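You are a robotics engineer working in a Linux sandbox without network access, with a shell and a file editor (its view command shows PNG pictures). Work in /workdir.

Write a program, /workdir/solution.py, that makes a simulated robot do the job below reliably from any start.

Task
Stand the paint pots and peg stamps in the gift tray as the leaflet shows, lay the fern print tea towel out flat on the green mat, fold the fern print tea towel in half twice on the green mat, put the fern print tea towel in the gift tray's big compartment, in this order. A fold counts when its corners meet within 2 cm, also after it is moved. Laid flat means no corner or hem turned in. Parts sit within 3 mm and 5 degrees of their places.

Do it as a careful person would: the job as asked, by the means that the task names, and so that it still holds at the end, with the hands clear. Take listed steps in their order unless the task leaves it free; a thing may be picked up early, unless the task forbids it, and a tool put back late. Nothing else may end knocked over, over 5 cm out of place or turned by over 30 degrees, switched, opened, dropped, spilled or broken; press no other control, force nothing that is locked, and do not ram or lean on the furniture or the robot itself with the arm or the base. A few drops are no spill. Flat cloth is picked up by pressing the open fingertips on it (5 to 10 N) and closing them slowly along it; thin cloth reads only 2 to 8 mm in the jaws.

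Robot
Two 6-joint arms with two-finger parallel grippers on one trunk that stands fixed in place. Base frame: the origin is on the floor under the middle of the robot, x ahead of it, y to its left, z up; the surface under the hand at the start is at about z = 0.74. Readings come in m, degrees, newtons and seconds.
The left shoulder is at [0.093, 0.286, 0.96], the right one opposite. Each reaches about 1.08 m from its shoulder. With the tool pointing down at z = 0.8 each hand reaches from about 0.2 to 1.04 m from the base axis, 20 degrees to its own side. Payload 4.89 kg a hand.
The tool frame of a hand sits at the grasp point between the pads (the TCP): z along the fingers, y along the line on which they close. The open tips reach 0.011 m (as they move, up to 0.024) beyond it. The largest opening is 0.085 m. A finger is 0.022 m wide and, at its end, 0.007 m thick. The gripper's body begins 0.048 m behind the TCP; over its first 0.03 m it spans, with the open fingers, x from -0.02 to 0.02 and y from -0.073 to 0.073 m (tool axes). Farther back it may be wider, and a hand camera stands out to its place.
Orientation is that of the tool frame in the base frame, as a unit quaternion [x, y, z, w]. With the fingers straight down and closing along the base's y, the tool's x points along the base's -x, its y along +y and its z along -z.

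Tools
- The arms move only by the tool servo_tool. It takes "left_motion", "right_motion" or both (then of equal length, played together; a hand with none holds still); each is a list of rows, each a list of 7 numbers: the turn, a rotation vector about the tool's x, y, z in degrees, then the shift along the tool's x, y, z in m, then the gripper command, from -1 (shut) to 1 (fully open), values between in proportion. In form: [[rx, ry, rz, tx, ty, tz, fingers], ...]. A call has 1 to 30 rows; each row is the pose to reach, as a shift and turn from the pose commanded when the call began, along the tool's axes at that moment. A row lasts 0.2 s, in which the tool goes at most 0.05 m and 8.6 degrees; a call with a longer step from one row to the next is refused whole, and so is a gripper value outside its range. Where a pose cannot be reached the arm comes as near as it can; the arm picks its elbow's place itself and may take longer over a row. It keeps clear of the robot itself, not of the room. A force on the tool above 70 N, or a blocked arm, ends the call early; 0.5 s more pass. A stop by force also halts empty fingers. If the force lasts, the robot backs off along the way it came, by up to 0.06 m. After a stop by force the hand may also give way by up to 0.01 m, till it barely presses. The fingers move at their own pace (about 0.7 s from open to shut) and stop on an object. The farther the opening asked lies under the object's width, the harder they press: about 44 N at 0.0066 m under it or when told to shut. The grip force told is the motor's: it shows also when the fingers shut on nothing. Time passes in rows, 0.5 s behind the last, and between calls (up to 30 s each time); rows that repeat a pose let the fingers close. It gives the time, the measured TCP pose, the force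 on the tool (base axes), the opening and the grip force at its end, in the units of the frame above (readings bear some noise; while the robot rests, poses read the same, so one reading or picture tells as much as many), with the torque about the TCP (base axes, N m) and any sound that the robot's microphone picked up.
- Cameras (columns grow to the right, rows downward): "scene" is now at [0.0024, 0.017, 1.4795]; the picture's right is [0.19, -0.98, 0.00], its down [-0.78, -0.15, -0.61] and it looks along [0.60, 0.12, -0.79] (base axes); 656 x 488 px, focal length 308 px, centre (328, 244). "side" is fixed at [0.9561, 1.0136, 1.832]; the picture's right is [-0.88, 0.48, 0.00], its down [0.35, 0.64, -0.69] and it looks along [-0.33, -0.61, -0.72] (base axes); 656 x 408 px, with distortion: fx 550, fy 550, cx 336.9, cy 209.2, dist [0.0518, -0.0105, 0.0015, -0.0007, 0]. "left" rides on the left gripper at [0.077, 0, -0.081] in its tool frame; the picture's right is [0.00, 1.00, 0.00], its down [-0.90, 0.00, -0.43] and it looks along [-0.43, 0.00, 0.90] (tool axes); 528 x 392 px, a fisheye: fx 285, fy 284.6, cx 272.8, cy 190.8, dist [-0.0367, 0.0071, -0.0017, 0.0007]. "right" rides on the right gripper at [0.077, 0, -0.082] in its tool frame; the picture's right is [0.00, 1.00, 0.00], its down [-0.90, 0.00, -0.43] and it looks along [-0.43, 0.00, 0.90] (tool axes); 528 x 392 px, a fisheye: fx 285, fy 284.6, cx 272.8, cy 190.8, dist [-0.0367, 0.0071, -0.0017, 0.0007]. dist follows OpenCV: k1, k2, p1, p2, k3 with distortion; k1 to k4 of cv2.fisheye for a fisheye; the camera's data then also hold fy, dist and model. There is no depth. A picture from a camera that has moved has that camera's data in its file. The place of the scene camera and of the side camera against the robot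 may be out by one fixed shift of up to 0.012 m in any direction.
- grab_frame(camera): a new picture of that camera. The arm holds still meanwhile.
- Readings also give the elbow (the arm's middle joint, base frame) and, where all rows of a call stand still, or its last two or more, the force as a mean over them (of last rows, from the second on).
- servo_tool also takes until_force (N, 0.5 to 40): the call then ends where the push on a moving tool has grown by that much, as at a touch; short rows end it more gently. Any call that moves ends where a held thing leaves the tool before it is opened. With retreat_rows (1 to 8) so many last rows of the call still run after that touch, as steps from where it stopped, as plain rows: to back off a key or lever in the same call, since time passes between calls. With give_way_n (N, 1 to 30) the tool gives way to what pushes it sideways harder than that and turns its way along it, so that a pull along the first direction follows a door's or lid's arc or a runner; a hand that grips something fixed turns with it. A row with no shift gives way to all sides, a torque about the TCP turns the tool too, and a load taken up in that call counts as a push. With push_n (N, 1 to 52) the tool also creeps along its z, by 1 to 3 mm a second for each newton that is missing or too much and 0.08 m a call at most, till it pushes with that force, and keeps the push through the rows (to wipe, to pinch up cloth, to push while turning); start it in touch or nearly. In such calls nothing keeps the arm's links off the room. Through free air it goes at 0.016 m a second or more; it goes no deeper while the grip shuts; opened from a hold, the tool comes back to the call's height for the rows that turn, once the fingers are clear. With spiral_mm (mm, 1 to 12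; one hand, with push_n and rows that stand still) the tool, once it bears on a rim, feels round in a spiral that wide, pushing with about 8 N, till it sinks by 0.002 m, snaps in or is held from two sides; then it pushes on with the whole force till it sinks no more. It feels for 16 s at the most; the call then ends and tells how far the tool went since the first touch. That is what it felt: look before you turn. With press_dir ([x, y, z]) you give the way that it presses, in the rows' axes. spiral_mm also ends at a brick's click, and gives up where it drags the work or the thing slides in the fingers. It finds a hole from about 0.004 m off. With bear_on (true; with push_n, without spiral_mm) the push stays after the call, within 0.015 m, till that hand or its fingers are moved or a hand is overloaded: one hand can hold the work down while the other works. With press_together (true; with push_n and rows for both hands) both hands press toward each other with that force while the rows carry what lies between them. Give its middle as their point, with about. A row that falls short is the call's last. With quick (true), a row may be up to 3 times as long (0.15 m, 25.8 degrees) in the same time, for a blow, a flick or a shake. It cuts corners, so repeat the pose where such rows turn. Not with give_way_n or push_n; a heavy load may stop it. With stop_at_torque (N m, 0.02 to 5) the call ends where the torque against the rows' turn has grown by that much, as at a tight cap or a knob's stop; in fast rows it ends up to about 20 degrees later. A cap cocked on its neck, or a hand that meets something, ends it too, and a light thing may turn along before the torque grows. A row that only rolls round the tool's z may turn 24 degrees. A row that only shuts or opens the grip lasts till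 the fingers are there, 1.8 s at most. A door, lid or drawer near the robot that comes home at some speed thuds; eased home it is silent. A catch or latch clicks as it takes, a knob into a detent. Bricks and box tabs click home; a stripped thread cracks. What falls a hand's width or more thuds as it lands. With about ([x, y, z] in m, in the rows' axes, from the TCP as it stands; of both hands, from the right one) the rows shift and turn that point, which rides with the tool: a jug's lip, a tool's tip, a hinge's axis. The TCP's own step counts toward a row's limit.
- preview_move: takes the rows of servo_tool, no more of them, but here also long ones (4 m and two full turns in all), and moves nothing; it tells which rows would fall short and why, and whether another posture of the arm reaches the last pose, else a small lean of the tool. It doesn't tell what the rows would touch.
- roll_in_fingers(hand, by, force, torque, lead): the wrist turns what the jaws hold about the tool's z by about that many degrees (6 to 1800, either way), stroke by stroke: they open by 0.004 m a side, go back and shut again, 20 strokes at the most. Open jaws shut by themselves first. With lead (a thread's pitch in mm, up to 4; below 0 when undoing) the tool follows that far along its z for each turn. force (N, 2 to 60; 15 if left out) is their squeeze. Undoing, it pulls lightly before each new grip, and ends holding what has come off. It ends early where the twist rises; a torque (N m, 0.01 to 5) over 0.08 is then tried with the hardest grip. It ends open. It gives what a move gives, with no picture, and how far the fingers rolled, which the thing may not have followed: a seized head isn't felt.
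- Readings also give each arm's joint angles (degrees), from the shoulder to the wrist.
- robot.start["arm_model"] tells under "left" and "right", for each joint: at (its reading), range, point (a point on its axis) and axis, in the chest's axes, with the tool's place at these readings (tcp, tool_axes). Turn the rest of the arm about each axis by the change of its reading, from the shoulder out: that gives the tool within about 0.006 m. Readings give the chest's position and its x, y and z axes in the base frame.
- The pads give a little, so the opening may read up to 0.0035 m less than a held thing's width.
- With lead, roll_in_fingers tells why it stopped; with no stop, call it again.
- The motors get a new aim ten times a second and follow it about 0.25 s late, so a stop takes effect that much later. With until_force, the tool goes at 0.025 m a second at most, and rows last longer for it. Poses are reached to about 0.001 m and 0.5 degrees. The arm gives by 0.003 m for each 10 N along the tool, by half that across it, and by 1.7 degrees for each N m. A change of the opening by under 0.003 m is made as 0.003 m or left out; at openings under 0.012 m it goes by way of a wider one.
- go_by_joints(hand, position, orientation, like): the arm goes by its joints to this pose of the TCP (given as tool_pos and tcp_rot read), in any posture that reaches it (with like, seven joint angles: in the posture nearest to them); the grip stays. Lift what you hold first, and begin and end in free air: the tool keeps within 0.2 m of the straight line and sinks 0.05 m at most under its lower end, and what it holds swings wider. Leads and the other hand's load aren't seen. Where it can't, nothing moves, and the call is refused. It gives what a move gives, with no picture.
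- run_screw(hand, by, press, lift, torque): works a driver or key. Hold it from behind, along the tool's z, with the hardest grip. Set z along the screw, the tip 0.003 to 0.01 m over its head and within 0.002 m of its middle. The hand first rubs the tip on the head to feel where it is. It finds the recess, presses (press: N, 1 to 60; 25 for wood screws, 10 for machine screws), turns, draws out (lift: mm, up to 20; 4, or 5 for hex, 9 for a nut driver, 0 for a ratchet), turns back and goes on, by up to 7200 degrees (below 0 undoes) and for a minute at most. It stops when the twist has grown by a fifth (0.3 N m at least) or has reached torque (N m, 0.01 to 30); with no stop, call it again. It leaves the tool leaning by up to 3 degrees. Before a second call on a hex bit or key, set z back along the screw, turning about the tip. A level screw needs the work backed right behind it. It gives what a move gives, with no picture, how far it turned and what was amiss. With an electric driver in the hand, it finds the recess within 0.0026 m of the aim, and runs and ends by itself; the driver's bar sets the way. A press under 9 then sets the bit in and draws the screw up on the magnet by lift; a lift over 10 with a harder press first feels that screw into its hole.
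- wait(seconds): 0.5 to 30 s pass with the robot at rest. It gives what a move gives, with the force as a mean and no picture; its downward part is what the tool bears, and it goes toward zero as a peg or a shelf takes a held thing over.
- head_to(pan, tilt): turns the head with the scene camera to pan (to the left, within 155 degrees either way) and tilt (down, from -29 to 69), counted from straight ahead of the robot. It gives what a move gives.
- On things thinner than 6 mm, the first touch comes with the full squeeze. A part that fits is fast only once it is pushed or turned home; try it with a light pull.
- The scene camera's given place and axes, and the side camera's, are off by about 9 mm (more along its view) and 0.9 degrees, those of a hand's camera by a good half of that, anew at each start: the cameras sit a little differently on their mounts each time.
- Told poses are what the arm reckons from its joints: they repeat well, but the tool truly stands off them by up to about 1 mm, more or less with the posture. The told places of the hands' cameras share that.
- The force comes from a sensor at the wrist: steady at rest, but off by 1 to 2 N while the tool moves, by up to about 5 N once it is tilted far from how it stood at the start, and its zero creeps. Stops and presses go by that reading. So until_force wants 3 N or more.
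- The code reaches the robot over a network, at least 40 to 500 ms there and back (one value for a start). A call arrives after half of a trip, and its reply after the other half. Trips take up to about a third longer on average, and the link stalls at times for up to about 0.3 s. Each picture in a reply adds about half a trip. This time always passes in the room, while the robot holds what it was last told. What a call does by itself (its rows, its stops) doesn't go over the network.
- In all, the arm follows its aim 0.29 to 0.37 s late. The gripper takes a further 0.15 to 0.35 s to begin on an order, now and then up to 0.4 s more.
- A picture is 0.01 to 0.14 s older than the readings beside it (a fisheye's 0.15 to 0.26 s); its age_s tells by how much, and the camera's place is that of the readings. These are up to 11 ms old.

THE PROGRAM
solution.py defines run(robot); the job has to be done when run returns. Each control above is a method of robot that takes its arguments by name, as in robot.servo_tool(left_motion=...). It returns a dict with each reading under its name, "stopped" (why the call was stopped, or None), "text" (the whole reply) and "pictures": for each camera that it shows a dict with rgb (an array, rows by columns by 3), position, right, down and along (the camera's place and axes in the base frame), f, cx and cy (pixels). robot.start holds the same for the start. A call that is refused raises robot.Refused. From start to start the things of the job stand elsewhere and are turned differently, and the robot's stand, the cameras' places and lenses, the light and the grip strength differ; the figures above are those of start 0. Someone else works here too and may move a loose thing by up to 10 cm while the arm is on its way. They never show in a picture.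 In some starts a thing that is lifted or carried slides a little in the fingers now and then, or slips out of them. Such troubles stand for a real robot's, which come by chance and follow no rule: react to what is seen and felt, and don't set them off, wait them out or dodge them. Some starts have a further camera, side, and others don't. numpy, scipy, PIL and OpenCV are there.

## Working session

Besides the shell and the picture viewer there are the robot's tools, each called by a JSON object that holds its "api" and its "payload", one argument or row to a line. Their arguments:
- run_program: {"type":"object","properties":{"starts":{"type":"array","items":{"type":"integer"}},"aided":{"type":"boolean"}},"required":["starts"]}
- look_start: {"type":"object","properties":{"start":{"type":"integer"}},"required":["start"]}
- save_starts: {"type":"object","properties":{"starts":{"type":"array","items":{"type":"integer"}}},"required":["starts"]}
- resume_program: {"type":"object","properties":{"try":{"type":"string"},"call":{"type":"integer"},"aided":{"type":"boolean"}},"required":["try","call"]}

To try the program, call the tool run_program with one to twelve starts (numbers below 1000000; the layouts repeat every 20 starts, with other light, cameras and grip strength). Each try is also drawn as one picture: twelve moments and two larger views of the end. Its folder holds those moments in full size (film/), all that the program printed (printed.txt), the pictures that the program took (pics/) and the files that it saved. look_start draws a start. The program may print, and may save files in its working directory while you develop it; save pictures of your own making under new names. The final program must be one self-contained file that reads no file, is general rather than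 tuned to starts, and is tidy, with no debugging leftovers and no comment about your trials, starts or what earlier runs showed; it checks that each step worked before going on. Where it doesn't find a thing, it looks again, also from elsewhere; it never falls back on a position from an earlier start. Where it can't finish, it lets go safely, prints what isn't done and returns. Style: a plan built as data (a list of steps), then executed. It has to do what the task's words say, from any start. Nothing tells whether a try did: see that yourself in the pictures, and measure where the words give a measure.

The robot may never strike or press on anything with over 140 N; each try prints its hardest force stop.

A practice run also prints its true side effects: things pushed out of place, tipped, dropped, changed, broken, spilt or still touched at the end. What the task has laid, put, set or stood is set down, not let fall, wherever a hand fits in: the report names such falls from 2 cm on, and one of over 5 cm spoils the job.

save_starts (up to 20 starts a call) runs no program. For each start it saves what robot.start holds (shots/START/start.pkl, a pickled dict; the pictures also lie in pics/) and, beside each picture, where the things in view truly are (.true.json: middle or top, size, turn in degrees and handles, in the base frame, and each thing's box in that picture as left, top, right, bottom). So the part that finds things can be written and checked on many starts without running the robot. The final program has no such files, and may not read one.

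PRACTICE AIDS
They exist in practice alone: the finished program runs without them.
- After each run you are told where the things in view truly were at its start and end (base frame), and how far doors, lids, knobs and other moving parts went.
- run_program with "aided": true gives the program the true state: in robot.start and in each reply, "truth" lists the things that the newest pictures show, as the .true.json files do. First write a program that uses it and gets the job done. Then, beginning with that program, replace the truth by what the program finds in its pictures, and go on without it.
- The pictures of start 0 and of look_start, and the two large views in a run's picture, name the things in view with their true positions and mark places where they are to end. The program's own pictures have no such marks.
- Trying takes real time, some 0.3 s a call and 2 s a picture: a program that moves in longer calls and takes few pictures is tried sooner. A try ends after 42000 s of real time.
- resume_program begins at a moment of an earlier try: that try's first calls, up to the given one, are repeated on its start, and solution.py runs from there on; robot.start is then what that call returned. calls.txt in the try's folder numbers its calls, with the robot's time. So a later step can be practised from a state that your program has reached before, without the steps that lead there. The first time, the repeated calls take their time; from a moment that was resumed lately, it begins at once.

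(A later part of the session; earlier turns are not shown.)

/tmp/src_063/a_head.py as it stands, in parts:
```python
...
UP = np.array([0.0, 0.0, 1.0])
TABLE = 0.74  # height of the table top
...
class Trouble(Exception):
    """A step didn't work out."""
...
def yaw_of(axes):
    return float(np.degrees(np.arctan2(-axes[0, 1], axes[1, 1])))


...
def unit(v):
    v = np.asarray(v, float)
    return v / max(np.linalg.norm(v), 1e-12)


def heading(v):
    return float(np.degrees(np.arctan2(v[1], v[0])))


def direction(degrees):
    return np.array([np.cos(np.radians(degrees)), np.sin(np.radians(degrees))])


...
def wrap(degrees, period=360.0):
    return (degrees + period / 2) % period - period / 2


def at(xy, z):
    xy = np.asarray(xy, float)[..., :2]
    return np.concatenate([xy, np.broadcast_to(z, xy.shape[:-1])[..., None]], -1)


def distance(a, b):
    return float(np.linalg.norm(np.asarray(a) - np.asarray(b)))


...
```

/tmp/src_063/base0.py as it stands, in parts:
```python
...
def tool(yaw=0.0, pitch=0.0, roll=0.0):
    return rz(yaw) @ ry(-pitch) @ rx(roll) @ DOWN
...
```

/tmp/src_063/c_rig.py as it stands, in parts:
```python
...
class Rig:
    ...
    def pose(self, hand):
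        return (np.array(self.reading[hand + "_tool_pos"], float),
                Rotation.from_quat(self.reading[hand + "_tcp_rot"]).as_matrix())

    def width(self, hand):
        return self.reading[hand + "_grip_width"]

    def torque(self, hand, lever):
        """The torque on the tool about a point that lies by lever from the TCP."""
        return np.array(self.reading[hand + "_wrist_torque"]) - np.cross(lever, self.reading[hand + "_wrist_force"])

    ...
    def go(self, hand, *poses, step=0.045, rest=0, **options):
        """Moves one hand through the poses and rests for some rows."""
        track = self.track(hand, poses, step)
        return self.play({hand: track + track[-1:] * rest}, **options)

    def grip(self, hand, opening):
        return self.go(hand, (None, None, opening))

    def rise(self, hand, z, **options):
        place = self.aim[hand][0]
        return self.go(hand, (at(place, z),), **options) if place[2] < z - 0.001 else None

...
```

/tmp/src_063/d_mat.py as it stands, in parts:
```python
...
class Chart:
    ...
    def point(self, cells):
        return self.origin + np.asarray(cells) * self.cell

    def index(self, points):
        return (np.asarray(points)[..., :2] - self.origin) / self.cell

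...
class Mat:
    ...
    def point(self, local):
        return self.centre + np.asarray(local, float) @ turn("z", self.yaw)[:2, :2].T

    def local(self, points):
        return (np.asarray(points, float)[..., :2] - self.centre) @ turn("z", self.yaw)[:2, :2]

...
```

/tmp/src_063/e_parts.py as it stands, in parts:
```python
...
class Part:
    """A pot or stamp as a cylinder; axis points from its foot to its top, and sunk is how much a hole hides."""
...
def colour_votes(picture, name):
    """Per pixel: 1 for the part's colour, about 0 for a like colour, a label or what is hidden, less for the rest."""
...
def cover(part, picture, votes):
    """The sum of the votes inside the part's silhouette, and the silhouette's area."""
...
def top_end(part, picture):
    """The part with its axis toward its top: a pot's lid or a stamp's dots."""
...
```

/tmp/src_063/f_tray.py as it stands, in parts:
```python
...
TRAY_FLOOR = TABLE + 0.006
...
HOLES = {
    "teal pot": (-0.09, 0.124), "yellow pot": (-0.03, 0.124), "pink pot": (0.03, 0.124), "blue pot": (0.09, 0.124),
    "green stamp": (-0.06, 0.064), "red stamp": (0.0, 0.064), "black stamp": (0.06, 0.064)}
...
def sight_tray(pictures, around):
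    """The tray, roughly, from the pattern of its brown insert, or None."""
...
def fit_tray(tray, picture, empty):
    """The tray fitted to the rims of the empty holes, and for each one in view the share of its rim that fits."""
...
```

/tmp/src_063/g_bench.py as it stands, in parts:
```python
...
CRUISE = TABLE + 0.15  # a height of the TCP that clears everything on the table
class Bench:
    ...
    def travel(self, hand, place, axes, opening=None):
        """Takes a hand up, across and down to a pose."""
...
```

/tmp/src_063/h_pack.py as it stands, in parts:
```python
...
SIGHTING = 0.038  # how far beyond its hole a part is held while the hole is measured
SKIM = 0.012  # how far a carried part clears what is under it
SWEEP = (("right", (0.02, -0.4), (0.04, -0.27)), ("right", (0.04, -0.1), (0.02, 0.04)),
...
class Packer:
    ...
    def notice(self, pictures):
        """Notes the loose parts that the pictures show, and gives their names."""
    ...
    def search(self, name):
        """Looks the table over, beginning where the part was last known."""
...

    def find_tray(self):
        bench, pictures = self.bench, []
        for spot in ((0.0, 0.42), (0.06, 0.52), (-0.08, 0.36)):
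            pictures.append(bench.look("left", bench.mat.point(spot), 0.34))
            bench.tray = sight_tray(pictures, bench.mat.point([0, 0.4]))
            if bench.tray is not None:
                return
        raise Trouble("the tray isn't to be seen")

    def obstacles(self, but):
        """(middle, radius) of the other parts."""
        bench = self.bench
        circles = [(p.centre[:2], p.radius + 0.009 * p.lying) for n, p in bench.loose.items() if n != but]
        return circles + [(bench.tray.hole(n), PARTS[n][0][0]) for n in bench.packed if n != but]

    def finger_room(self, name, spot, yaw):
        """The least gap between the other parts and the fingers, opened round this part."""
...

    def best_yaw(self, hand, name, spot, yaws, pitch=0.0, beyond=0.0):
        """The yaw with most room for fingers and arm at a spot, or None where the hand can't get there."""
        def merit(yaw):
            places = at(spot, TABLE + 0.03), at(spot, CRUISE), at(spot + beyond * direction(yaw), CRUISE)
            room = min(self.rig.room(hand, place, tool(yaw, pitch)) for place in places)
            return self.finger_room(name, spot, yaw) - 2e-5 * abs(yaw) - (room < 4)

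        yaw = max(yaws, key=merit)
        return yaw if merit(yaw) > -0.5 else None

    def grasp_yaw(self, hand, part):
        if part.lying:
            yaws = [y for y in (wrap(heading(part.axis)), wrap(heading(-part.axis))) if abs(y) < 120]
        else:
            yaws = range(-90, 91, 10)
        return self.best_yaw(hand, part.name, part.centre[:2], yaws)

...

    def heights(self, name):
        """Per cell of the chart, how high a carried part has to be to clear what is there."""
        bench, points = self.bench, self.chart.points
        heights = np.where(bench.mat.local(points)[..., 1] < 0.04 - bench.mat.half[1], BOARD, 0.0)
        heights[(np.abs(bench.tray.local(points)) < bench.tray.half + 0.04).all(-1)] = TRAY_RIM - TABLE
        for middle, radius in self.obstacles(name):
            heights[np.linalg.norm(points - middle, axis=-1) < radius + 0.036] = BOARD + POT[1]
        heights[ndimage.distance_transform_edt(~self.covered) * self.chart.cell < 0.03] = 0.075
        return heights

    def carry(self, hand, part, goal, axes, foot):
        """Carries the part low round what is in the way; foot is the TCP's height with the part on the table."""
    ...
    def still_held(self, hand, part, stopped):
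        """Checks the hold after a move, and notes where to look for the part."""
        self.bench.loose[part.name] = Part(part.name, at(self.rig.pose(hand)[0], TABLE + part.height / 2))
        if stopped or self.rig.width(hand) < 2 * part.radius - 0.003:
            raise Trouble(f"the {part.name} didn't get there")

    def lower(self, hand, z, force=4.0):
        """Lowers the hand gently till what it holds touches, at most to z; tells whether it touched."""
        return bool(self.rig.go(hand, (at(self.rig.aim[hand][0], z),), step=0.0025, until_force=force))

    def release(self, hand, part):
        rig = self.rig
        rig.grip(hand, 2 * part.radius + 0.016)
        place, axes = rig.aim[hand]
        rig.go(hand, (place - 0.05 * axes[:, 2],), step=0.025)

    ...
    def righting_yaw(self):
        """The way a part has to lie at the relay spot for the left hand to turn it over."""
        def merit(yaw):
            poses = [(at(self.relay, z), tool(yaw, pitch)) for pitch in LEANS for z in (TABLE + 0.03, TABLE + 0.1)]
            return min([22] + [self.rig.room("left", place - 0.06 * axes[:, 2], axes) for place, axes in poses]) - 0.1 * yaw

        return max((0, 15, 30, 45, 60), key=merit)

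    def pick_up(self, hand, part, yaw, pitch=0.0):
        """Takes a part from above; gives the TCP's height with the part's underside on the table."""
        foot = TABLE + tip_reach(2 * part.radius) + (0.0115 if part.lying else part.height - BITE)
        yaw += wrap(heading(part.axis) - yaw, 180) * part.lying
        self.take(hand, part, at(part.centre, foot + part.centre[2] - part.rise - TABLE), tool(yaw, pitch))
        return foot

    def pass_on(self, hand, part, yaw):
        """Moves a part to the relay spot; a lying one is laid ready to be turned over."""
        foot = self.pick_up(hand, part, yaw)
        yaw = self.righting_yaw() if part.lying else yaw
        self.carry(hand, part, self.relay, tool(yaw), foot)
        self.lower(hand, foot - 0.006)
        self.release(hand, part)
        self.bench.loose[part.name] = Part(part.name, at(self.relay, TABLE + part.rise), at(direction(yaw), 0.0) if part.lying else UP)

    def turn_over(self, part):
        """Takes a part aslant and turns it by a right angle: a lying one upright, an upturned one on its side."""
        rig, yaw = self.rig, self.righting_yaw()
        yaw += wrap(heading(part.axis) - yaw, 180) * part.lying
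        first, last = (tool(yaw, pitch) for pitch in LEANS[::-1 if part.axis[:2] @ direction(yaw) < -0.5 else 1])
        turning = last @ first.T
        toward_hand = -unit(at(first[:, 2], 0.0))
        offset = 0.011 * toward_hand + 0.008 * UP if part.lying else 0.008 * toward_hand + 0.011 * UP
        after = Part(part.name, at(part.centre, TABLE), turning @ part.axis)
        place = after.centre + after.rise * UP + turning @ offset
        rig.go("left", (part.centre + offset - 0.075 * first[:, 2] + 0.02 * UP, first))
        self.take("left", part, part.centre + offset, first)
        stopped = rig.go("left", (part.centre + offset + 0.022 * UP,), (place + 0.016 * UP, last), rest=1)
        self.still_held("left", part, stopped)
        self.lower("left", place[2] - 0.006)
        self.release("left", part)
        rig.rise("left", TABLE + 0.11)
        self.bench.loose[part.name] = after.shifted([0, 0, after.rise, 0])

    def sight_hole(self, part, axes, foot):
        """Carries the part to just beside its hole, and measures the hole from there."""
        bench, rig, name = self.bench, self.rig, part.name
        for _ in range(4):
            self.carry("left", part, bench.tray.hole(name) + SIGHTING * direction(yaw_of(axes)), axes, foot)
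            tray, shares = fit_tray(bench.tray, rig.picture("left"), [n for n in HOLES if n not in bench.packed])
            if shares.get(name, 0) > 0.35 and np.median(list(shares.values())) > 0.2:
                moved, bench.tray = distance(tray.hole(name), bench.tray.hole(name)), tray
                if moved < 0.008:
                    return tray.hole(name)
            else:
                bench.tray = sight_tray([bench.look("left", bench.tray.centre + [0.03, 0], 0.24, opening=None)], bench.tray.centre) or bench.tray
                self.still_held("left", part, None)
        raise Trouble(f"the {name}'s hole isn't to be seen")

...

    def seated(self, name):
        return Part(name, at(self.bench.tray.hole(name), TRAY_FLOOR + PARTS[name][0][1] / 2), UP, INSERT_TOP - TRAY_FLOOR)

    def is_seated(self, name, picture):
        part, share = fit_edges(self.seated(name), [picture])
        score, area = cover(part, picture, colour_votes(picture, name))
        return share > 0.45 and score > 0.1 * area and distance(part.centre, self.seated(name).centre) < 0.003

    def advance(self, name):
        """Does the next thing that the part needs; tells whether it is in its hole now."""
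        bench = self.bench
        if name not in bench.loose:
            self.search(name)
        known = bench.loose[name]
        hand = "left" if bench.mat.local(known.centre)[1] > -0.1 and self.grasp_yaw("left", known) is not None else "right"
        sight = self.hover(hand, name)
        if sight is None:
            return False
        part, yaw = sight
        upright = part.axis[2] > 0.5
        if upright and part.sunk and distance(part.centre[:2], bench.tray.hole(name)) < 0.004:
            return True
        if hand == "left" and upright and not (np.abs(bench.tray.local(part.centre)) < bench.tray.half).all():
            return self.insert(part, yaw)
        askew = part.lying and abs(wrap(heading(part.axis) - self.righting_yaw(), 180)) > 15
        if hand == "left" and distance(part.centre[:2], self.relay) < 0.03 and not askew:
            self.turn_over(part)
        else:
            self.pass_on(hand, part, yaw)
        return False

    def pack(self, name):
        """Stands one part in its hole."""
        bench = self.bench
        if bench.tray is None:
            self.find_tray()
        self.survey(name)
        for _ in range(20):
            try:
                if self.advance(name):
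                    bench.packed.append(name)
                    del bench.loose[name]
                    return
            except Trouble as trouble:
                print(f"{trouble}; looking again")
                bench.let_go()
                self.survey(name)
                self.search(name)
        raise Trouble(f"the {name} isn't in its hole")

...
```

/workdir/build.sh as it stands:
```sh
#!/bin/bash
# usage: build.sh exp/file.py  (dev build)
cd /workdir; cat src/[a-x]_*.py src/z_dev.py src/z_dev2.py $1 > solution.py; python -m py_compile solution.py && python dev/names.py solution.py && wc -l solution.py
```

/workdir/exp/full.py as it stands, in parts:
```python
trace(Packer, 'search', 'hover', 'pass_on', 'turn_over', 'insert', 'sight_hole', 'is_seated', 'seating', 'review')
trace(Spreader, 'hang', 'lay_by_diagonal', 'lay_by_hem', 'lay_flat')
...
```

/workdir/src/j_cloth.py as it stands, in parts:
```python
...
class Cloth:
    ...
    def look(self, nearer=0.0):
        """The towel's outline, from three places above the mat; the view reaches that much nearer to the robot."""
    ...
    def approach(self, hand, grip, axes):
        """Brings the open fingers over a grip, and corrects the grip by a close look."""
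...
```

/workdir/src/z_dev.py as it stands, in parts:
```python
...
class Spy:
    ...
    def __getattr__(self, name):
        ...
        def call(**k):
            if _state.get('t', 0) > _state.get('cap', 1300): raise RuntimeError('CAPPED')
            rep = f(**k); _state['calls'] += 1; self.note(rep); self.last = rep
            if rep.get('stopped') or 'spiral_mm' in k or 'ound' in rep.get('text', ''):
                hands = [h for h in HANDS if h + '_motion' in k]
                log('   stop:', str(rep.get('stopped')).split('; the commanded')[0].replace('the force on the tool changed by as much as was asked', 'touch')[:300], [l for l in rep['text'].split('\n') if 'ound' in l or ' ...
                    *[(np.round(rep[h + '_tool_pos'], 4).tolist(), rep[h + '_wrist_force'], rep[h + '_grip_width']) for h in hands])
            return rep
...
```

```bash
cd /workdir && cp -r src /tmp/src_064 && python - <<'EOF'
import re
p='src/h_pack.py'; s=open(p).read()
def rep(a,b):
    global s
    assert s.count(a)==1,(s.count(a),a)
    s=s.replace(a,b)
def between(a,b,new):
    global s
    i=s.index(a); j=s.index(b,i); s=s[:i]+new+s[j:]
rep("SKIM = 0.012  #","SKIM = 0.016  #")
between("    def best_yaw(","    def heights(",'''    def approach(self, hand, name, spot, yaws, beyond=0.0):
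        """The (yaw, pitch) with most room for fingers and arm at a spot, or None; far out, the fingers have to lean."""
        def merit(yaw):
            places = at(spot, TABLE + 0.03), at(spot, CRUISE), at(spot + beyond * direction(yaw), CRUISE)
            room = min(self.rig.room(hand, place, tool(yaw, pitch)) for place in places)
            return self.finger_room(name, spot, yaw) - 2e-5 * abs(yaw) - (room < 4)

        for pitch in (0.0, 12.0, 24.0):
            best = max(yaws, key=merit)
            if merit(best) > -0.5:
                return best, pitch
        return None

    def grasp(self, hand, part):
        if part.lying:
            yaws = [y for y in (wrap(heading(part.axis)), wrap(heading(-part.axis))) if abs(y) < 120]
        else:
            yaws = range(-90, 91, 10)
        return self.approach(hand, part.name, part.centre[:2], yaws)

    def hover(self, hand, name):
        """Brings the hand over the part and measures it from there: (part, yaw, pitch), or None if it isn't as it was."""
        bench, rig = self.bench, self.rig
        for _ in range(4):
            known = bench.loose[name]
            grasp = self.grasp(hand, known)
            if grasp is None:
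                raise Trouble(f"the {name} is out of reach")
            bench.travel(hand, at(known.centre, known.centre[2] + known.rise + 0.055), tool(*grasp), 2 * known.radius + 0.018)
            picture = rig.picture(hand)
            if name not in self.notice([picture]):
                self.search(name)
                return None
            part = bench.loose[name]
            if part.lying != known.lying:
                return None
            turned = abs(wrap(heading(part.axis) - grasp[0], 180)) if part.lying else 0
            if distance(part.centre, known.centre) < 0.014 and turned < 15 and (
                    self.finger_room(name, part.centre[:2], grasp[0]) > 0.002 or self.grasp(hand, part) == grasp):
                return top_end(part, picture), *grasp
        return None

    def take(self, hand, part, place, axes):
        """Comes in along the fingers, grips the part and checks that it is held."""
        rig = self.rig
        back = np.clip((rig.aim[hand][0][2] - place[2]) / -axes[2, 2], 0.04, 0.08)
        if rig.go(hand, (place - back * axes[:, 2], axes), (place,), step=0.02, rest=1):
            raise Trouble(f"the way to the {part.name} is blocked")
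        rig.grip(hand, 2 * part.radius - 0.006)
        if rig.width(hand) < 2 * part.radius - 0.0045:
            raise Trouble(f"the fingers missed the {part.name}")

''')
between("    def pass_on(","    def turn_over(",'''    def put_by(self, hand, part, axes, foot):
        """Sets the held part down on the relay spot."""
        self.carry(hand, part, self.relay, axes, foot)
        self.lower(hand, TABLE + 0.027)
        self.release(hand, part)
        axis = at(direction(yaw_of(axes)), 0.0) if part.lying else UP
        self.bench.loose[part.name] = Part(part.name, at(self.relay, TABLE + part.rise), axis)

    def pass_on(self, hand, part, yaw, pitch):
        """Moves a part to the relay spot; a lying one is laid ready to be turned over."""
        foot = self.pick_up(hand, part, yaw, pitch)
        self.put_by(hand, part, tool(self.righting_yaw() if part.lying else yaw, pitch), foot)

''')
between("    def sight_hole(","    def seated(",'''    def has_slid(self, part, foot, picture):
        """Whether the picture shows the held part well below where it was gripped."""
        votes, middle = colour_votes(picture, part.name), self.rig.pose("left")[0] - (foot - TABLE - part.rise) * UP
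        return max(np.arange(0, 0.02, 0.003), key=lambda z: cover(Part(part.name, middle - z * UP), picture, votes)[0]) > 0.01

    def sight_hole(self, part, axes, foot):
        """Carries the part to just beside its hole and measures the hole from there; None if either isn't as it was."""
        bench, name = self.bench, part.name
        for _ in range(3):
            self.carry("left", part, bench.tray.hole(name) + SIGHTING * direction(yaw_of(axes)), axes, foot)
            picture = self.rig.picture("left")
            tray, shares = fit_tray(bench.tray, picture, [n for n in HOLES if n not in bench.packed])
            if self.has_slid(part, foot, picture) or shares.get(name, 0) < 0.3 or np.median(list(shares.values())) < 0.2:
                break
            moved, bench.tray = distance(tray.hole(name), bench.tray.hole(name)), tray
            if moved < 0.008:
                return tray.hole(name)
        return None

    def feel_in(self, part, hole, seat):
        """Lowers the part into its hole and tells whether it went home; on the rim, the torque shows the way on."""
        rig, lever, height = self.rig, (TRAY_FLOOR - seat) * UP, seat + 0.02
        for _ in range(6):
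            stopped = rig.go("left", (at(hole, rig.aim["left"][0][2]),)) or rig.poise("left", at(hole, height + 0.006))
            self.still_held("left", part, stopped)
            idle = rig.torque("left", lever)
            self.lower("left", seat - 0.005)
            height = rig.pose("left")[0][2]
            if height > seat + 0.007:
                rig.go("left", (None,), rest=2, push_n=6)
                hole = hole + 0.0012 * unit(np.cross(rig.torque("left", lever) - idle, UP))[:2]
                if rig.pose("left")[0][2] < height - 0.002:
                    self.lower("left", seat - 0.005)
            if rig.pose("left")[0][2] < seat + 0.007:
                return True
            rig.rise("left", height + 0.006)
        return False

    def insert(self, part, yaw):
        """Takes a standing part with the left hand and seats it in its hole; tells whether it sits there."""
        bench, rig, name = self.bench, self.rig, part.name
        seating = self.approach("left", name, bench.tray.hole(name), [yaw, *range(-90, 91, 15)], SIGHTING)
        if seating is None:
            raise Trouble(f"the {name}'s hole is out of reach")
        foot = self.pick_up("left", part, yaw, seating[1])
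        hole = self.sight_hole(part, tool(*seating), foot)
        if hole is None or not self.feel_in(part, hole, foot + TRAY_FLOOR - TABLE):
            self.put_by("left", part, tool(yaw, seating[1]), foot + 0.008)
            self.find_tray()
            return False
        self.release("left", part)
        bench.loose[name] = self.seated(name)
        rig.go("left", (at(hole + 0.015 * direction(seating[0]), TRAY_FLOOR + part.height + 0.06),), rest=1)
        return self.is_seated(name, rig.picture("left"))

''')
rep('''        hand = "left" if bench.mat.local(known.centre)[1] > -0.1 and self.grasp_yaw("left", known) is not None else "right"''',
    '''        hand = "left" if bench.mat.local(known.centre)[1] > -0.1 and self.grasp("left", known) else "right"''')
rep("        part, yaw = sight\n","        part, yaw, pitch = sight\n")
rep('''        if hand == "left" and upright and not (np.abs(bench.tray.local(part.centre)) < bench.tray.half).all():''',
    '''        if hand == "left" and upright and not pitch and (np.abs(bench.tray.local(part.centre)) > bench.tray.half).any():''')
rep("            self.pass_on(hand, part, yaw)\n","            self.pass_on(hand, part, yaw, pitch)\n")
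rep("        for _ in range(20):\n            try:","        for _ in range(16):\n            try:")
rep('''        if bench.tray is None:
            self.find_tray()
''','''        if bench.tray is None:
            self.find_tray()
''')
between("    def find_tray(","    def obstacles(",'''    def find_tray(self):
        bench, pictures = self.bench, []
        for spot in ((0.0, 0.42), (0.06, 0.52), (-0.08, 0.36)):
            pictures.append(bench.look("left", bench.mat.point(spot), 0.34))
            tray = sight_tray(pictures, bench.mat.point([0, 0.4]))
            if tray is not None:
                bench.tray = tray
                return
        raise Trouble("the tray isn't to be seen")

''')
open(p,'w').write(s)
p='src/c_rig.py'; s=open(p).read()
rep('''    def grip(self, hand, opening):''','''    def poise(self, hand, place):
        """Moves a hand to a place, and makes up for what the readings show it to be off."""
        for _ in range(3):
            stopped = self.go(hand, (place,), step=0.02, rest=2)
            if stopped or distance(self.pose(hand)[0][:2], place[:2]) < 0.0004:
                return stopped
            self.aim[hand] = self.pose(hand)[0], self.aim[hand][1]
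        return None

    def grip(self, hand, opening):''')
open(p,'w').write(s)
p='exp/full.py'; s=open(p).read()
rep("'is_seated', 'seating', 'review')","'is_seated', 'feel_in', 'has_slid', 'find_tray', 'review')")
open(p,'w').write(s)
EOF
grep -n "best_yaw\|grasp_yaw\|seating(" src/*.py; cat src/k_spread.py
```

```text
# ---------------------------------------------------------------- spreading the towel

SPREAD_STEPS = 20
OPEN = 0.86 * LONG * SHORT  # the area from which the towel's four sides show

Move = collections.namedtuple("Move", "cost grips then")  # pinches by hand, and what is done with them


class Spreader:
    """Goes hand over hand from corner to corner till the towel lies open, then lays it by a long hem till it is flat."""

    def __init__(self, cloth):
        self.cloth, self.bench = cloth, cloth.bench
        self.chance = np.random.default_rng(0)
        self.sequels = None  # lists the moves for the free hand while the other one holds on
        self.shunned = []
        self.lays = self.lays_in_a_row = 0

    def is_flat(self, outline):
        """Whether the towel lies on the mat at its full size, with no hem or corner turned in."""
        mat, slack = self.bench.mat, 0.001 * np.clip(self.lays - 2, 0, 5)
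        return bool(outline.area > (0.975 - 2 * slack) * LONG * SHORT and outline.gaps().max() < 0.011 + slack
                    and (outline.sides() > np.array([SHORT, SHORT, LONG, LONG]) - 0.007 - slack).all()
                    and (np.abs(mat.local(outline.frame())) < mat.half).all())

    def doubt(self, corner):
        """The cost of relying on a corner; chance keeps a choice that leads nowhere from being made again and again."""
        shunned = sum(distance(corner.tip, spot) < 0.09 for spot in self.shunned)
        return min(corner.flaw, 4) + 3 * shunned + self.chance.uniform(0, 0.4)

    def any_corners(self, outline, hands):
        """Moves that begin anew, with the towel hanging from one corner."""
        for corner in outline.corners:
            for hand in hands:
                across = SIDE[hand] * self.bench.mat.local(corner.tip)[1] < 0
                cost = 20 + self.doubt(corner) - 8 * distance(corner.tip, outline.centre) + across
                yield Move(cost, {hand: Grip.across_corner(corner)}, self.hang)

    def far_ends(self, outline, holder):
        """Moves that take the corner which hung lowest."""
        for corner in outline.corners:
            length = distance(at(corner.tip, TABLE), self.cloth.tips(holder))
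            yield Move(10 + self.doubt(corner) / 2 - 30 * length, {OTHER[holder]: Grip.across_corner(corner)}, self.lay_by_diagonal)

    def hem_ends(self, outline, holder):
        """Moves that take a neighbour of the corner held, best the one along the long hem."""
        for corner in outline.corners:
            length = distance(at(corner.tip, TABLE), self.cloth.tips(holder))
            cost = self.doubt(corner) + min(abs(length - 0.39) / 0.04, 1.5 + abs(length - 0.26) / 0.04)
            if cost < 5.5:
                yield Move(cost, {OTHER[holder]: Grip.across_corner(corner)}, self.lay_by_hem)

    def long_hems(self, outline):
        """Moves that lay the open towel once more, best by the long hem whose corners are bare."""
        frame = outline.frame()
        for first, last in zip(frame, np.roll(frame, -1, 0)):
            along, grips = unit(last - first), {}
            if abs(along[1]) < 0.8 or distance(first, last) < LONG - 0.07:
                continue
            cost = float(along[1] < 0) + self.chance.uniform(0, 0.5)
            for end, way in ((first, along), (last, -along)):
                corner = outline.corner_near(end)
                flaw = min(corner.flaw, 4) + distance(corner.tip, end) / 0.015
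                grip = Grip.at_corner(corner.tip, way, left_of(along)) if flaw < 3.5 else Grip.across_corner(corner)
                grips["left" if way[1] < 0 else "right"], cost = grip, cost + flaw
            yield Move(cost, grips, functools.partial(self.lay_flat, away=np.sign(along[1])))

    def is_feasible(self, move):
        """Whether the pinches lie on the mat, within reach and clear of the other hand; turns them to suit the move."""
        cloth, mat = self.cloth, self.bench.mat
        if len({*move.grips, *cloth.held}) == 2:
            left, right = (move.grips[h].spot if h in move.grips else cloth.tips(h)[:2] for h in HANDS)
            if distance(left, right) < 0.17 or left[1] - right[1] < 0.05:
                return False
            for hand, grip in move.grips.items():
                grip.yaw = wrap(heading(left - right) - 90 - 25 * SIDE[hand])
        return all((np.abs(mat.local(grip.start)) < mat.half + 0.005).all() and cloth.stance(hand, grip) is not None
                   for hand, grip in move.grips.items())

    def hand_over(self, keeper):
        if OTHER[keeper] in self.cloth.held:
            self.shunned = [self.cloth.tips(OTHER[keeper])[:2]]
            self.cloth.release(OTHER[keeper])

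    def hang(self, keeper):
        self.hand_over(keeper)
        self.cloth.trail(keeper)
        self.sequels, self.shunned, self.lays_in_a_row = self.far_ends, [], 0

    def lay_by_diagonal(self, keeper):
        if self.cloth.hoist() < 0.32:
            return self.hang(keeper)
        self.lay_triangle(keeper)

    def lay_triangle(self, keeper):
        """Leaves the towel folded along a diagonal, with its other two corners standing out."""
        self.cloth.lay_out(1, 0.265, [0.1, 0.0])
        self.hand_over(keeper)
        self.sequels = self.hem_ends

    def lay_by_hem(self, keeper):
        """Draws the towel out toward the robot, which bares its far corners; the hands' spread tells which side they hold."""
        cloth = self.cloth
        spread = cloth.hoist()
        if spread > 0.41:
            self.lay_triangle(keeper)
        elif spread > 0.29:
            cloth.lay_out(-1, 0.275, [-0.155, 0.0])
            cloth.release(*HANDS)
        else:
            cloth.lay_out(-1, 0.28, [-0.21, -0.08 * SIDE[keeper]], floor=0.12)
            self.hand_over(keeper)
            cloth.swing(self.bench.mat.point([-0.19, 0.2 * SIDE[keeper]]), 0.1)
            self.sequels = self.hem_ends

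    def lay_flat(self, keeper, away):
        cloth = self.cloth
        if not 0.29 < cloth.hoist() < LONG - 0.015:
            return self.hang(keeper)
        cloth.lay_out(away, SHORT - 2 * INSET, [away * (SHORT / 2 - INSET) - 0.018, 0.0])
        cloth.smooth_out()
        self.lays, self.lays_in_a_row = self.lays + 1, self.lays_in_a_row + 1

    def advance(self):
        """Looks, and makes the next move; tells whether the towel lies flat."""
        cloth = self.cloth
        holder = next(iter(cloth.held), None)
        if holder and self.sequels is None:
            self.hang(holder)
        outline = cloth.look() if holder else cloth.find()
        if holder and outline.area > OPEN:
            cloth.release(holder)
            return False
        if holder:
            moves = [*self.sequels(outline, holder), *self.any_corners(outline, [OTHER[holder]])]
        elif self.is_flat(outline):
            return True
        else:
            moves = [*self.any_corners(outline, HANDS)]
            moves += self.long_hems(outline) if outline.area > 0.8 * OPEN and self.lays_in_a_row < 5 else []
        move = next(filter(self.is_feasible, sorted(moves, key=lambda move: move.cost)), None)
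        if move is None:
            self.sequels = None
            raise Trouble("no corner of the towel is within reach")
        keeper = list(move.grips)[-1]
        if len(move.grips) + len(cloth.held) == 1:
            self.bench.park(OTHER[keeper])
        self.shunned += [grip.start for grip in move.grips.values()]
        cloth.pinch(move.grips)
        self.sequels, self.shunned = None, []
        move.then(keeper)
        return False

    def spread(self):
        """Lays the towel out flat on the mat."""
        cloth, troubles = self.cloth, 0
        self.sequels, self.shunned, self.lays_in_a_row = None, [], 0
        for _ in range(SPREAD_STEPS):
            try:
                if self.advance():
                    return
                troubles = 0
            except Trouble as trouble:
                print(f"{trouble}; looking again")
                troubles += 1
                cloth.free_empty_hands()
                if troubles % 3 == 0 or len(cloth.held) == 2:
                    cloth.put_down()
                elif troubles % 3 == 2:
                    self.sequels = None
        raise Trouble("the towel doesn't lie flat")
```

```bash
cd /workdir && cat src/j_cloth.py
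```

```text
# ---------------------------------------------------------------- handling cloth

SPAN = 0.04  # the opening from which the fingers gather cloth
PRESS = 9.0  # newtons, with which they bear on it
INSET = 0.011  # from a hem to the middle of the fingertips
BRINK = 0.006  # from a corner to the inner face of the finger that is set on it
CAMERA = np.array([0.077, 0.0, -0.081])  # in the tool's frame
EMPTY = 0.0015  # shut fingers that read less hold no cloth
MARGIN = 0.04  # from the mat to the table's front edge
UPRIGHT = np.zeros(2)


class Grip:
    """A pinch: the fingers meet at spot, both moving or only the one that goes along."""

    def __init__(self, spot, along, inward, centred=False, yaw=0.0, span=SPAN, pitch=0.0):
        self.spot, self.along, self.inward = np.array(spot), unit(along), unit(inward)
        self.centred, self.yaw, self.span, self.pitch = centred, yaw, span, pitch
        self.bulk = 0.0  # the way in which the towel leaves the fingers, counted from their yaw

    @classmethod
    def at_corner(cls, tip, along, inward):
        """A pinch along a hem, which holds the very corner."""
        return cls(tip + (SPAN + BRINK) * along + INSET * inward, along, inward)

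    @classmethod
    def across_corner(cls, corner):
        """A pinch whose ridge runs toward the corner's tip, and so leaves no flap."""
        depth = np.clip(0.03 / np.tan(np.radians(corner.angle / 2)), 0.034, 0.06)
        return cls(corner.tip + depth * corner.inward, left_of(corner.inward), corner.inward, centred=True)

    @property
    def start(self):
        """Where the middle between the open fingers is."""
        return self.spot - self.along * self.span / 2 * (not self.centred)


class Cloth:
    """Looks at the towel, pinches it, lifts it and lays it down."""

    def __init__(self, bench):
        self.bench, self.rig = bench, bench.rig
        self.held = {}  # the grip of each hand that holds the towel
        self.outward = {}
        self.outline = None

    def look(self, nearer=0.0):
        """The towel's outline, from three places above the mat; the view reaches that much nearer to the robot."""
        rig, mat, pictures = self.rig, self.bench.mat, []
        hand = "right" if "left" in self.held else "left"
        if not self.held:
            self.bench.park(OTHER[hand])
        rig.rise(hand, CRUISE)
        for ahead, aside in ((0.04, 0.18), (-0.18, 0.1), (0.0, -0.02 if self.held else -0.06)):
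            for back in np.arange(0, 0.2, 0.02):
                axes = tool(0, np.degrees(np.arctan2(back - ahead - nearer, 0.4)) - 12)
                place = at(mat.point([ahead - back, SIDE[hand] * aside]), TABLE + 0.4) - axes @ CAMERA
                if rig.room(hand, place, axes) > 6:
                    break
            rig.go(hand, (place, axes, WIDE), rest=1)
            pictures.append(rig.picture(hand))
        self.outline = Outline(pictures, mat, nearer)
        return self.outline

    def look_at_tray(self):
        bench = self.bench
        return towel_at_tray(bench.look("left", bench.tray.point(COMPARTMENT), 0.3), bench.tray, bench.mat)

    def find(self):
        """The towel's outline; if too little of it is on the mat, it is first fetched from in or beside the tray."""
        with contextlib.suppress(Trouble):
            if self.look().area > 0.1 * LONG * SHORT:
                return self.outline
        tray, (points, depths) = self.bench.tray, self.look_at_tray()
        local = tray.local(points)
        free = (np.abs(local - COMPARTMENT) < COMPARTMENT_HALF - 0.04).all(1) | (np.abs(local) > tray.half + 0.04).any(1)
        if (depths[free] > 0.012).any():
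            grip = Grip(points[np.argmax(depths * free)], direction(tray.yaw), direction(tray.yaw + 90), centred=True)
            axes = self.stance("left", grip)
            if axes is None or self.bench.travel("left", self.touching(grip.spot, axes, SPAN) + 0.09 * UP, axes, SPAN):
                raise Trouble("a hand doesn't get to the towel")
            grip.yaw = yaw_of(axes)
            self.gather({"left": grip})
            self.put_down()
        return self.look()

    def stance(self, hand, grip):
        """Tool axes for a pinch, as upright and as near the grip's yaw as the arm allows; None if out of reach."""
        yaw = grip.yaw + wrap(heading(grip.along) + 90 - grip.yaw, 180)
        for pitch in grip.pitch + np.array([0, 8, -8, 16, -16, 24, -24]):
            for axes in (tool(yaw, pitch), tool(wrap(yaw + 180), pitch)):
                rooms = (self.rig.room(hand, self.touching(spot, axes, 0.0) + lift * UP, axes)
                         for spot, lift in ((grip.start, 0.09), (grip.spot, 0.0)))
                if abs(yaw_of(axes)) < max(135, abs(grip.yaw) + 10) and all(room > 4 for room in rooms):
                    return axes
        return None

    def aloft(self, hand, tips, yaw, lean=UPRIGHT):
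        """The pose with the fingertips at a place, leaning as told or as nearly so as the arm allows."""
        choices = []
        for slant in sorted(range(-36, 61, 6), key=abs):
            axes = leaning([slant, 0]) @ leaning(lean) @ tool(yaw, self.held[hand].pitch)
            place = tips - tip_reach(0.0) * axes[:, 2]
            choices.append((self.rig.room(hand, place, axes), place, axes))
            if choices[-1][0] > 12:
                break
        return max(choices, key=lambda choice: choice[0])[1:]

    def tips(self, hand):
        place, axes = self.rig.aim[hand]
        return place + tip_reach(0.0) * axes[:, 2]

    def touching(self, spot, axes, opening):
        """Where the TCP is with the fingertips on the table at a spot."""
        return at(spot, TABLE + 0.011 * abs(axes[2, 0])) - tip_reach(opening) * axes[:, 2]

    def approach(self, hand, grip, axes):
        """Brings the open fingers over a grip, and corrects the grip by a close look."""
        rig = self.rig
        if axes is None or rig.go(hand, (self.touching(grip.start, axes, SPAN) + 0.09 * UP, axes, grip.span), rest=1):
            raise Trouble("a hand doesn't get to the towel")
        shift = self.outline.shift(rig.picture(hand), grip.start, self.bench.mat)
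        if shift is None:
            raise Trouble("the towel isn't where it was")
        grip.spot, grip.yaw = grip.spot + shift, yaw_of(axes)
        grip.bulk = heading(grip.inward + grip.along * (not grip.centred)) - grip.yaw

    def pinch(self, grips):
        for hand in sorted(grips):
            self.approach(hand, grips[hand], self.stance(hand, grips[hand]))
        self.gather(grips)

    def press(self, grips, force):
        """Sets the open fingertips of one hand or both on the cloth under them."""
        rig = self.rig
        places = {h: self.touching(grip.start, rig.aim[h][1], grip.span) for h, grip in grips.items()}
        if rig.move(**{h: (place + 0.02 * UP,) for h, place in places.items()}):
            raise Trouble("a hand doesn't get to the towel")
        rig.move(step=0.005, options={"until_force": 5}, **{h: (place + 0.003 * UP,) for h, place in places.items()})
        rig.move(rest=1, options={"push_n": force}, **{h: (None,) for h in grips})

    def gather(self, grips):
        """Presses the fingertips on the cloth and closes them along it."""
        rig = self.rig
        self.press(grips, PRESS)
        tracks = {}
        for hand, grip in grips.items():
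            poses = []
            for share in (0.25, 0.5, 0.75, 1.0):
                poses += [(None, None, grip.span * (1 - share))]
                poses += [(rig.aim[hand][0] + at(share * (grip.spot - grip.start), 0.0),)] * (not grip.centred)
            tracks[hand] = rig.track(hand, poses + [(None,)])
            self.outward[hand] = -np.sign(grip.along @ rig.aim[hand][1][:2, 1])
        rig.play(tracks, push_n=PRESS)
        if any(rig.width(hand) < EMPTY for hand in grips):
            self.release(*grips)
            raise Trouble("the fingers didn't get hold of the towel")
        self.held.update(grips)

    def slide(self, hand, grip, goal):
        """Presses the open fingertips on all layers, and slides them along the mat till the grip's spot is at a goal."""
        rig = self.rig
        self.approach(hand, grip, self.stance(hand, grip))
        self.press({hand: grip}, 5.0)
        rig.go(hand, (rig.aim[hand][0] + at(goal - grip.spot, 0.0),), step=0.008, rest=1, push_n=5.0)
        self.release(hand, opening=grip.span)

    def clasp(self, spots, way):
        """Takes the end that stands out over the table's edge by its faces: the lower fingers rise under it at two spots."""
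        rig, tracks = self.rig, {}
        for hand, spot in spots.items():
            grip = Grip(spot, way, way, True, heading(way) - 90 * SIDE[hand])
            axes = leaning(38 * way) @ tool(grip.yaw)
            under = -axes[:, 1] * np.sign(axes[2, 1])

            def jaw(out, height, opening):
                """The pose with the lower pad's tip that far outside the edge, and that high."""
                return at(spot - out * way, TABLE + height) - under * opening / 2 - tip_reach(opening) * axes[:, 2], axes, opening

            if rig.go(hand, jaw(0.03, 0.1, 0.07)):
                raise Trouble("a hand doesn't get to the towel")
            poses = [jaw(0.035, -0.028, 0.07), jaw(0.008, -0.028, 0.07), jaw(0.006, -0.012, 0.07), jaw(0.004, 0.003, 0.07)]
            for wider, opening in ((0.07, 0.05), (0.05, 0.03), (0.03, 0.012), (0.012, 0.0)):
                poses += [jaw(0.004, 0.003, wider)[:2] + (opening,), jaw(0.004, 0.003, max(opening, 0.003))[:2] + (opening,)]
            tracks[hand] = rig.track(hand, poses, step=0.02) + poses[-1:] * 2
            self.held[hand] = grip
        self.check(rig.play(tracks))

    def check(self, stopped):
        """Makes sure that a move went through with the cloth still in the fingers."""
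        if any(self.rig.width(hand) < EMPTY for hand in self.held):
            raise Trouble("the towel isn't in the fingers")
        if stopped:
            raise Trouble("a hand didn't get there with the towel")

    def release(self, *hands, opening=SPAN):
        """Opens the fingers and lifts them off."""
        rig = self.rig
        rig.move(rest=1, **{h: (None, None, opening) for h in hands})
        clear = {h: (rig.aim[h][0] - 0.07 * rig.aim[h][1][:, 2],) for h in hands}
        if rig.move(step=0.025, **clear):
            rig.move(step=0.025, **clear)
        self.held = {h: grip for h, grip in self.held.items() if h not in hands}

    def smooth_out(self):
        """Lets go by undoing the pinch: the loose end is swept under the outer finger, which draws the ridge flat."""
        rig, tracks = self.rig, {}
        for hand in (h for h, grip in self.held.items() if not grip.centred):
            axes, spot = rig.aim[hand][1], self.tips(hand)[:2]
            way = self.outward[hand] * unit(axes[:2, 1])

            def pose(out, lift, opening=0.0):
                return (self.touching(spot + out * way, axes, opening) + lift * UP,)

            poses = [pose(0, 0.02), pose(-0.006, 0.011), pose(-0.012, 0.005), pose(-0.014, 0.001), pose(-0.014, 0.001), pose(0, 0.001)]
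            for opening in np.linspace(0, SPAN, 5)[1:]:
                poses += [pose(opening / 2, 0.001, opening), (None, None, opening)]
            tracks[hand] = rig.track(hand, poses)
        if tracks:
            rig.play(tracks)
        self.release(*self.held)

    def trail(self, hand):
        """Lets the towel hang from one hand, and draws it out along the mat toward that hand's side."""
        rig, mat, side, grip = self.rig, self.bench.mat, SIDE[hand], self.held[hand]
        self.bench.park(OTHER[hand])
        yaw = wrap(-90 * side - grip.bulk)
        yaw = yaw if abs(yaw) < 120 else wrap(yaw + 180)
        ahead = min(0.0, 0.72 - mat.centre[0])
        top, *way_down = (self.aloft(hand, at(mat.point([ahead, aside * side]), TABLE + height), yaw)
                          for aside, height in ((-0.15, 0.535), (-0.12, 0.49), (0.05, 0.32), (0.25, 0.12), (0.3, 0.09)))
        halfway = self.aloft(hand, at((self.tips(hand) + top[0]) / 2, TABLE + 0.33), (yaw + grip.yaw) / 2)
        grip.yaw = yaw
        self.check(rig.go(hand, halfway, top, step=0.035, rest=4))
        self.check(rig.go(hand, *way_down, step=0.03))

    def middle(self):
        return np.mean([self.tips(h) for h in self.held], axis=0)

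    def bar(self):
        """From the right hand's fingertips to the left one's."""
        return (self.tips("left") - self.tips("right"))[:2]

    def spread(self):
        return float(np.linalg.norm(self.bar()))

    def swing(self, middle, height, angle=0.0, scale=1.0, lean=UPRIGHT, step=0.03, rest=0):
        """Moves the hands that hold the cloth like the ends of a bar, which turns by an angle and grows by a scale."""
        hands, centre, goal = sorted(self.held), self.middle(), at(middle, TABLE + height)

        def tips(hand, share):
            arm = (self.tips(hand) - centre) * [1 + share * (scale - 1), 1 + share * (scale - 1), 1 - share]
            return centre + share * (goal - centre) + turn("z", share * angle) @ arm

        first = {h: self.rig.aim[h][1] for h in hands}
        for grip in self.held.values():
            limit = max(150, abs(grip.yaw))
            grip.yaw = np.clip(grip.yaw + angle, -limit, limit)
        last = {h: self.aloft(h, tips(h, 1.0), self.held[h].yaw, lean)[1] for h in hands}
        turning = max(10 * Rotation.from_matrix(first[h].T @ between(first[h], last[h], 0.1)).magnitude() for h in hands)
        longest = max(distance(tips(h, 0.0), tips(h, 0.1)) for h in hands) * 10
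        rows = int(max(longest / step, turning / 0.12)) + 1
        tracks = {h: [] for h in hands}
        for hand in hands:
            for share in np.r_[np.linspace(0, 1, rows + 1)[1:], [1.0] * rest]:
                axes = between(first[hand], last[hand], share)
                tracks[hand].append((tips(hand, share) - tip_reach(0.0) * axes[:, 2], axes, 0.0))
        self.check(self.rig.play(tracks))

    def stretch(self, longest):
        """Draws the hands apart till the cloth between them is taut, or they are that far apart."""
        rig = self.rig
        way, slack = unit(self.tips("left") - self.tips("right")), longest - self.spread()
        if slack > 0.004 and rig.move(step=0.0025, options={"until_force": 3.5},
                                      **{h: (rig.aim[h][0] + SIDE[h] * way * slack / 2,) for h in HANDS}):
            rig.move(**{h: (rig.aim[h][0] - SIDE[h] * way * 0.002,) for h in HANDS})
        self.check(None)

    def hoist(self):
        """Hangs the towel between both hands, taut, over the middle of the mat; gives how far apart they are."""
        mat = self.bench.mat
        near = mat.point([min(0.0, 0.72 - mat.centre[0]), 0.0])
        self.swing((self.middle()[:2] + near) / 2, 0.17, scale=0.96)
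        self.swing(near, LONG + 0.01, wrap(mat.yaw + 90 - heading(self.bar())), rest=2)
        self.stretch(np.hypot(LONG, SHORT) - 0.02)
        return self.spread()

    def lay_out(self, away, depth, end, floor=0.0):
        """Lays down what hangs that deep so that it trails: away from the robot (1) over the table's edge, or toward it (-1)."""
        mat = self.bench.mat
        if away > 0:
            drag = end[0] + mat.half[0] + MARGIN + 0.025 - depth
            course = (drag, -0.03), (drag + 0.075, 0.065), (0.03, 0.06)
        else:
            drag = min(mat.half[0] - 0.025 - end[0] - depth, 0.09)
            course = (drag, -0.025), (0.01 + drag / 2, 0.015), (0.015, 0.06)
        for k, (to_drag, laid) in enumerate(course):
            spot = mat.point([end[0] - away * (depth - laid + to_drag), end[1]])
            self.swing(spot, floor + depth - laid, step=0.02 if k else 0.03, rest=0 if k else 3)
        self.swing(mat.point(end), floor + 0.022, step=0.02, rest=1)

    def free_empty_hands(self):
        for hand in [h for h in self.held if self.rig.width(h) < EMPTY]:
            self.release(hand)

    def put_down(self):
        """Lowers what the hands still hold onto the mat and lets go."""
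        rig, mat = self.rig, self.bench.mat
        self.free_empty_hands()
        if len(self.held) == 1:
            hand = next(iter(self.held))
            self.bench.park(OTHER[hand])
            tips = self.tips(hand)
            spot = mat.point(np.clip(mat.local(tips), [-0.03, -0.1], [0.03, 0.1]))
            high = max(tips[2], TABLE + 0.4 * (distance(spot, tips[:2]) > 0.15))
            way = at(tips, high), at(spot, high), at(spot, TABLE + 0.04)
            rig.go(hand, *(self.aloft(hand, place, self.held[hand].yaw) for place in way), step=0.03)
        elif self.held:
            shift = at(mat.centre - self.middle()[:2], 0.0)
            rig.move(step=0.03, **{h: (rig.aim[h][0] + shift,) for h in HANDS})
            rig.move(step=0.03, **{h: (rig.aim[h][0] + (TABLE + 0.04 - self.tips(h)[2]) * UP,) for h in HANDS})
        if self.held:
            self.release(*self.held)
```

```bash
cd /workdir && sed -i "s/_state.get('cap', 1300)/_state.get('cap', 1400)/" src/z_dev.py && ./build.sh exp/full.py && python -c "import ast;ast.parse(open('solution.py').read())"
```

```text
ATTR? outline min 554
2285 solution.py
```

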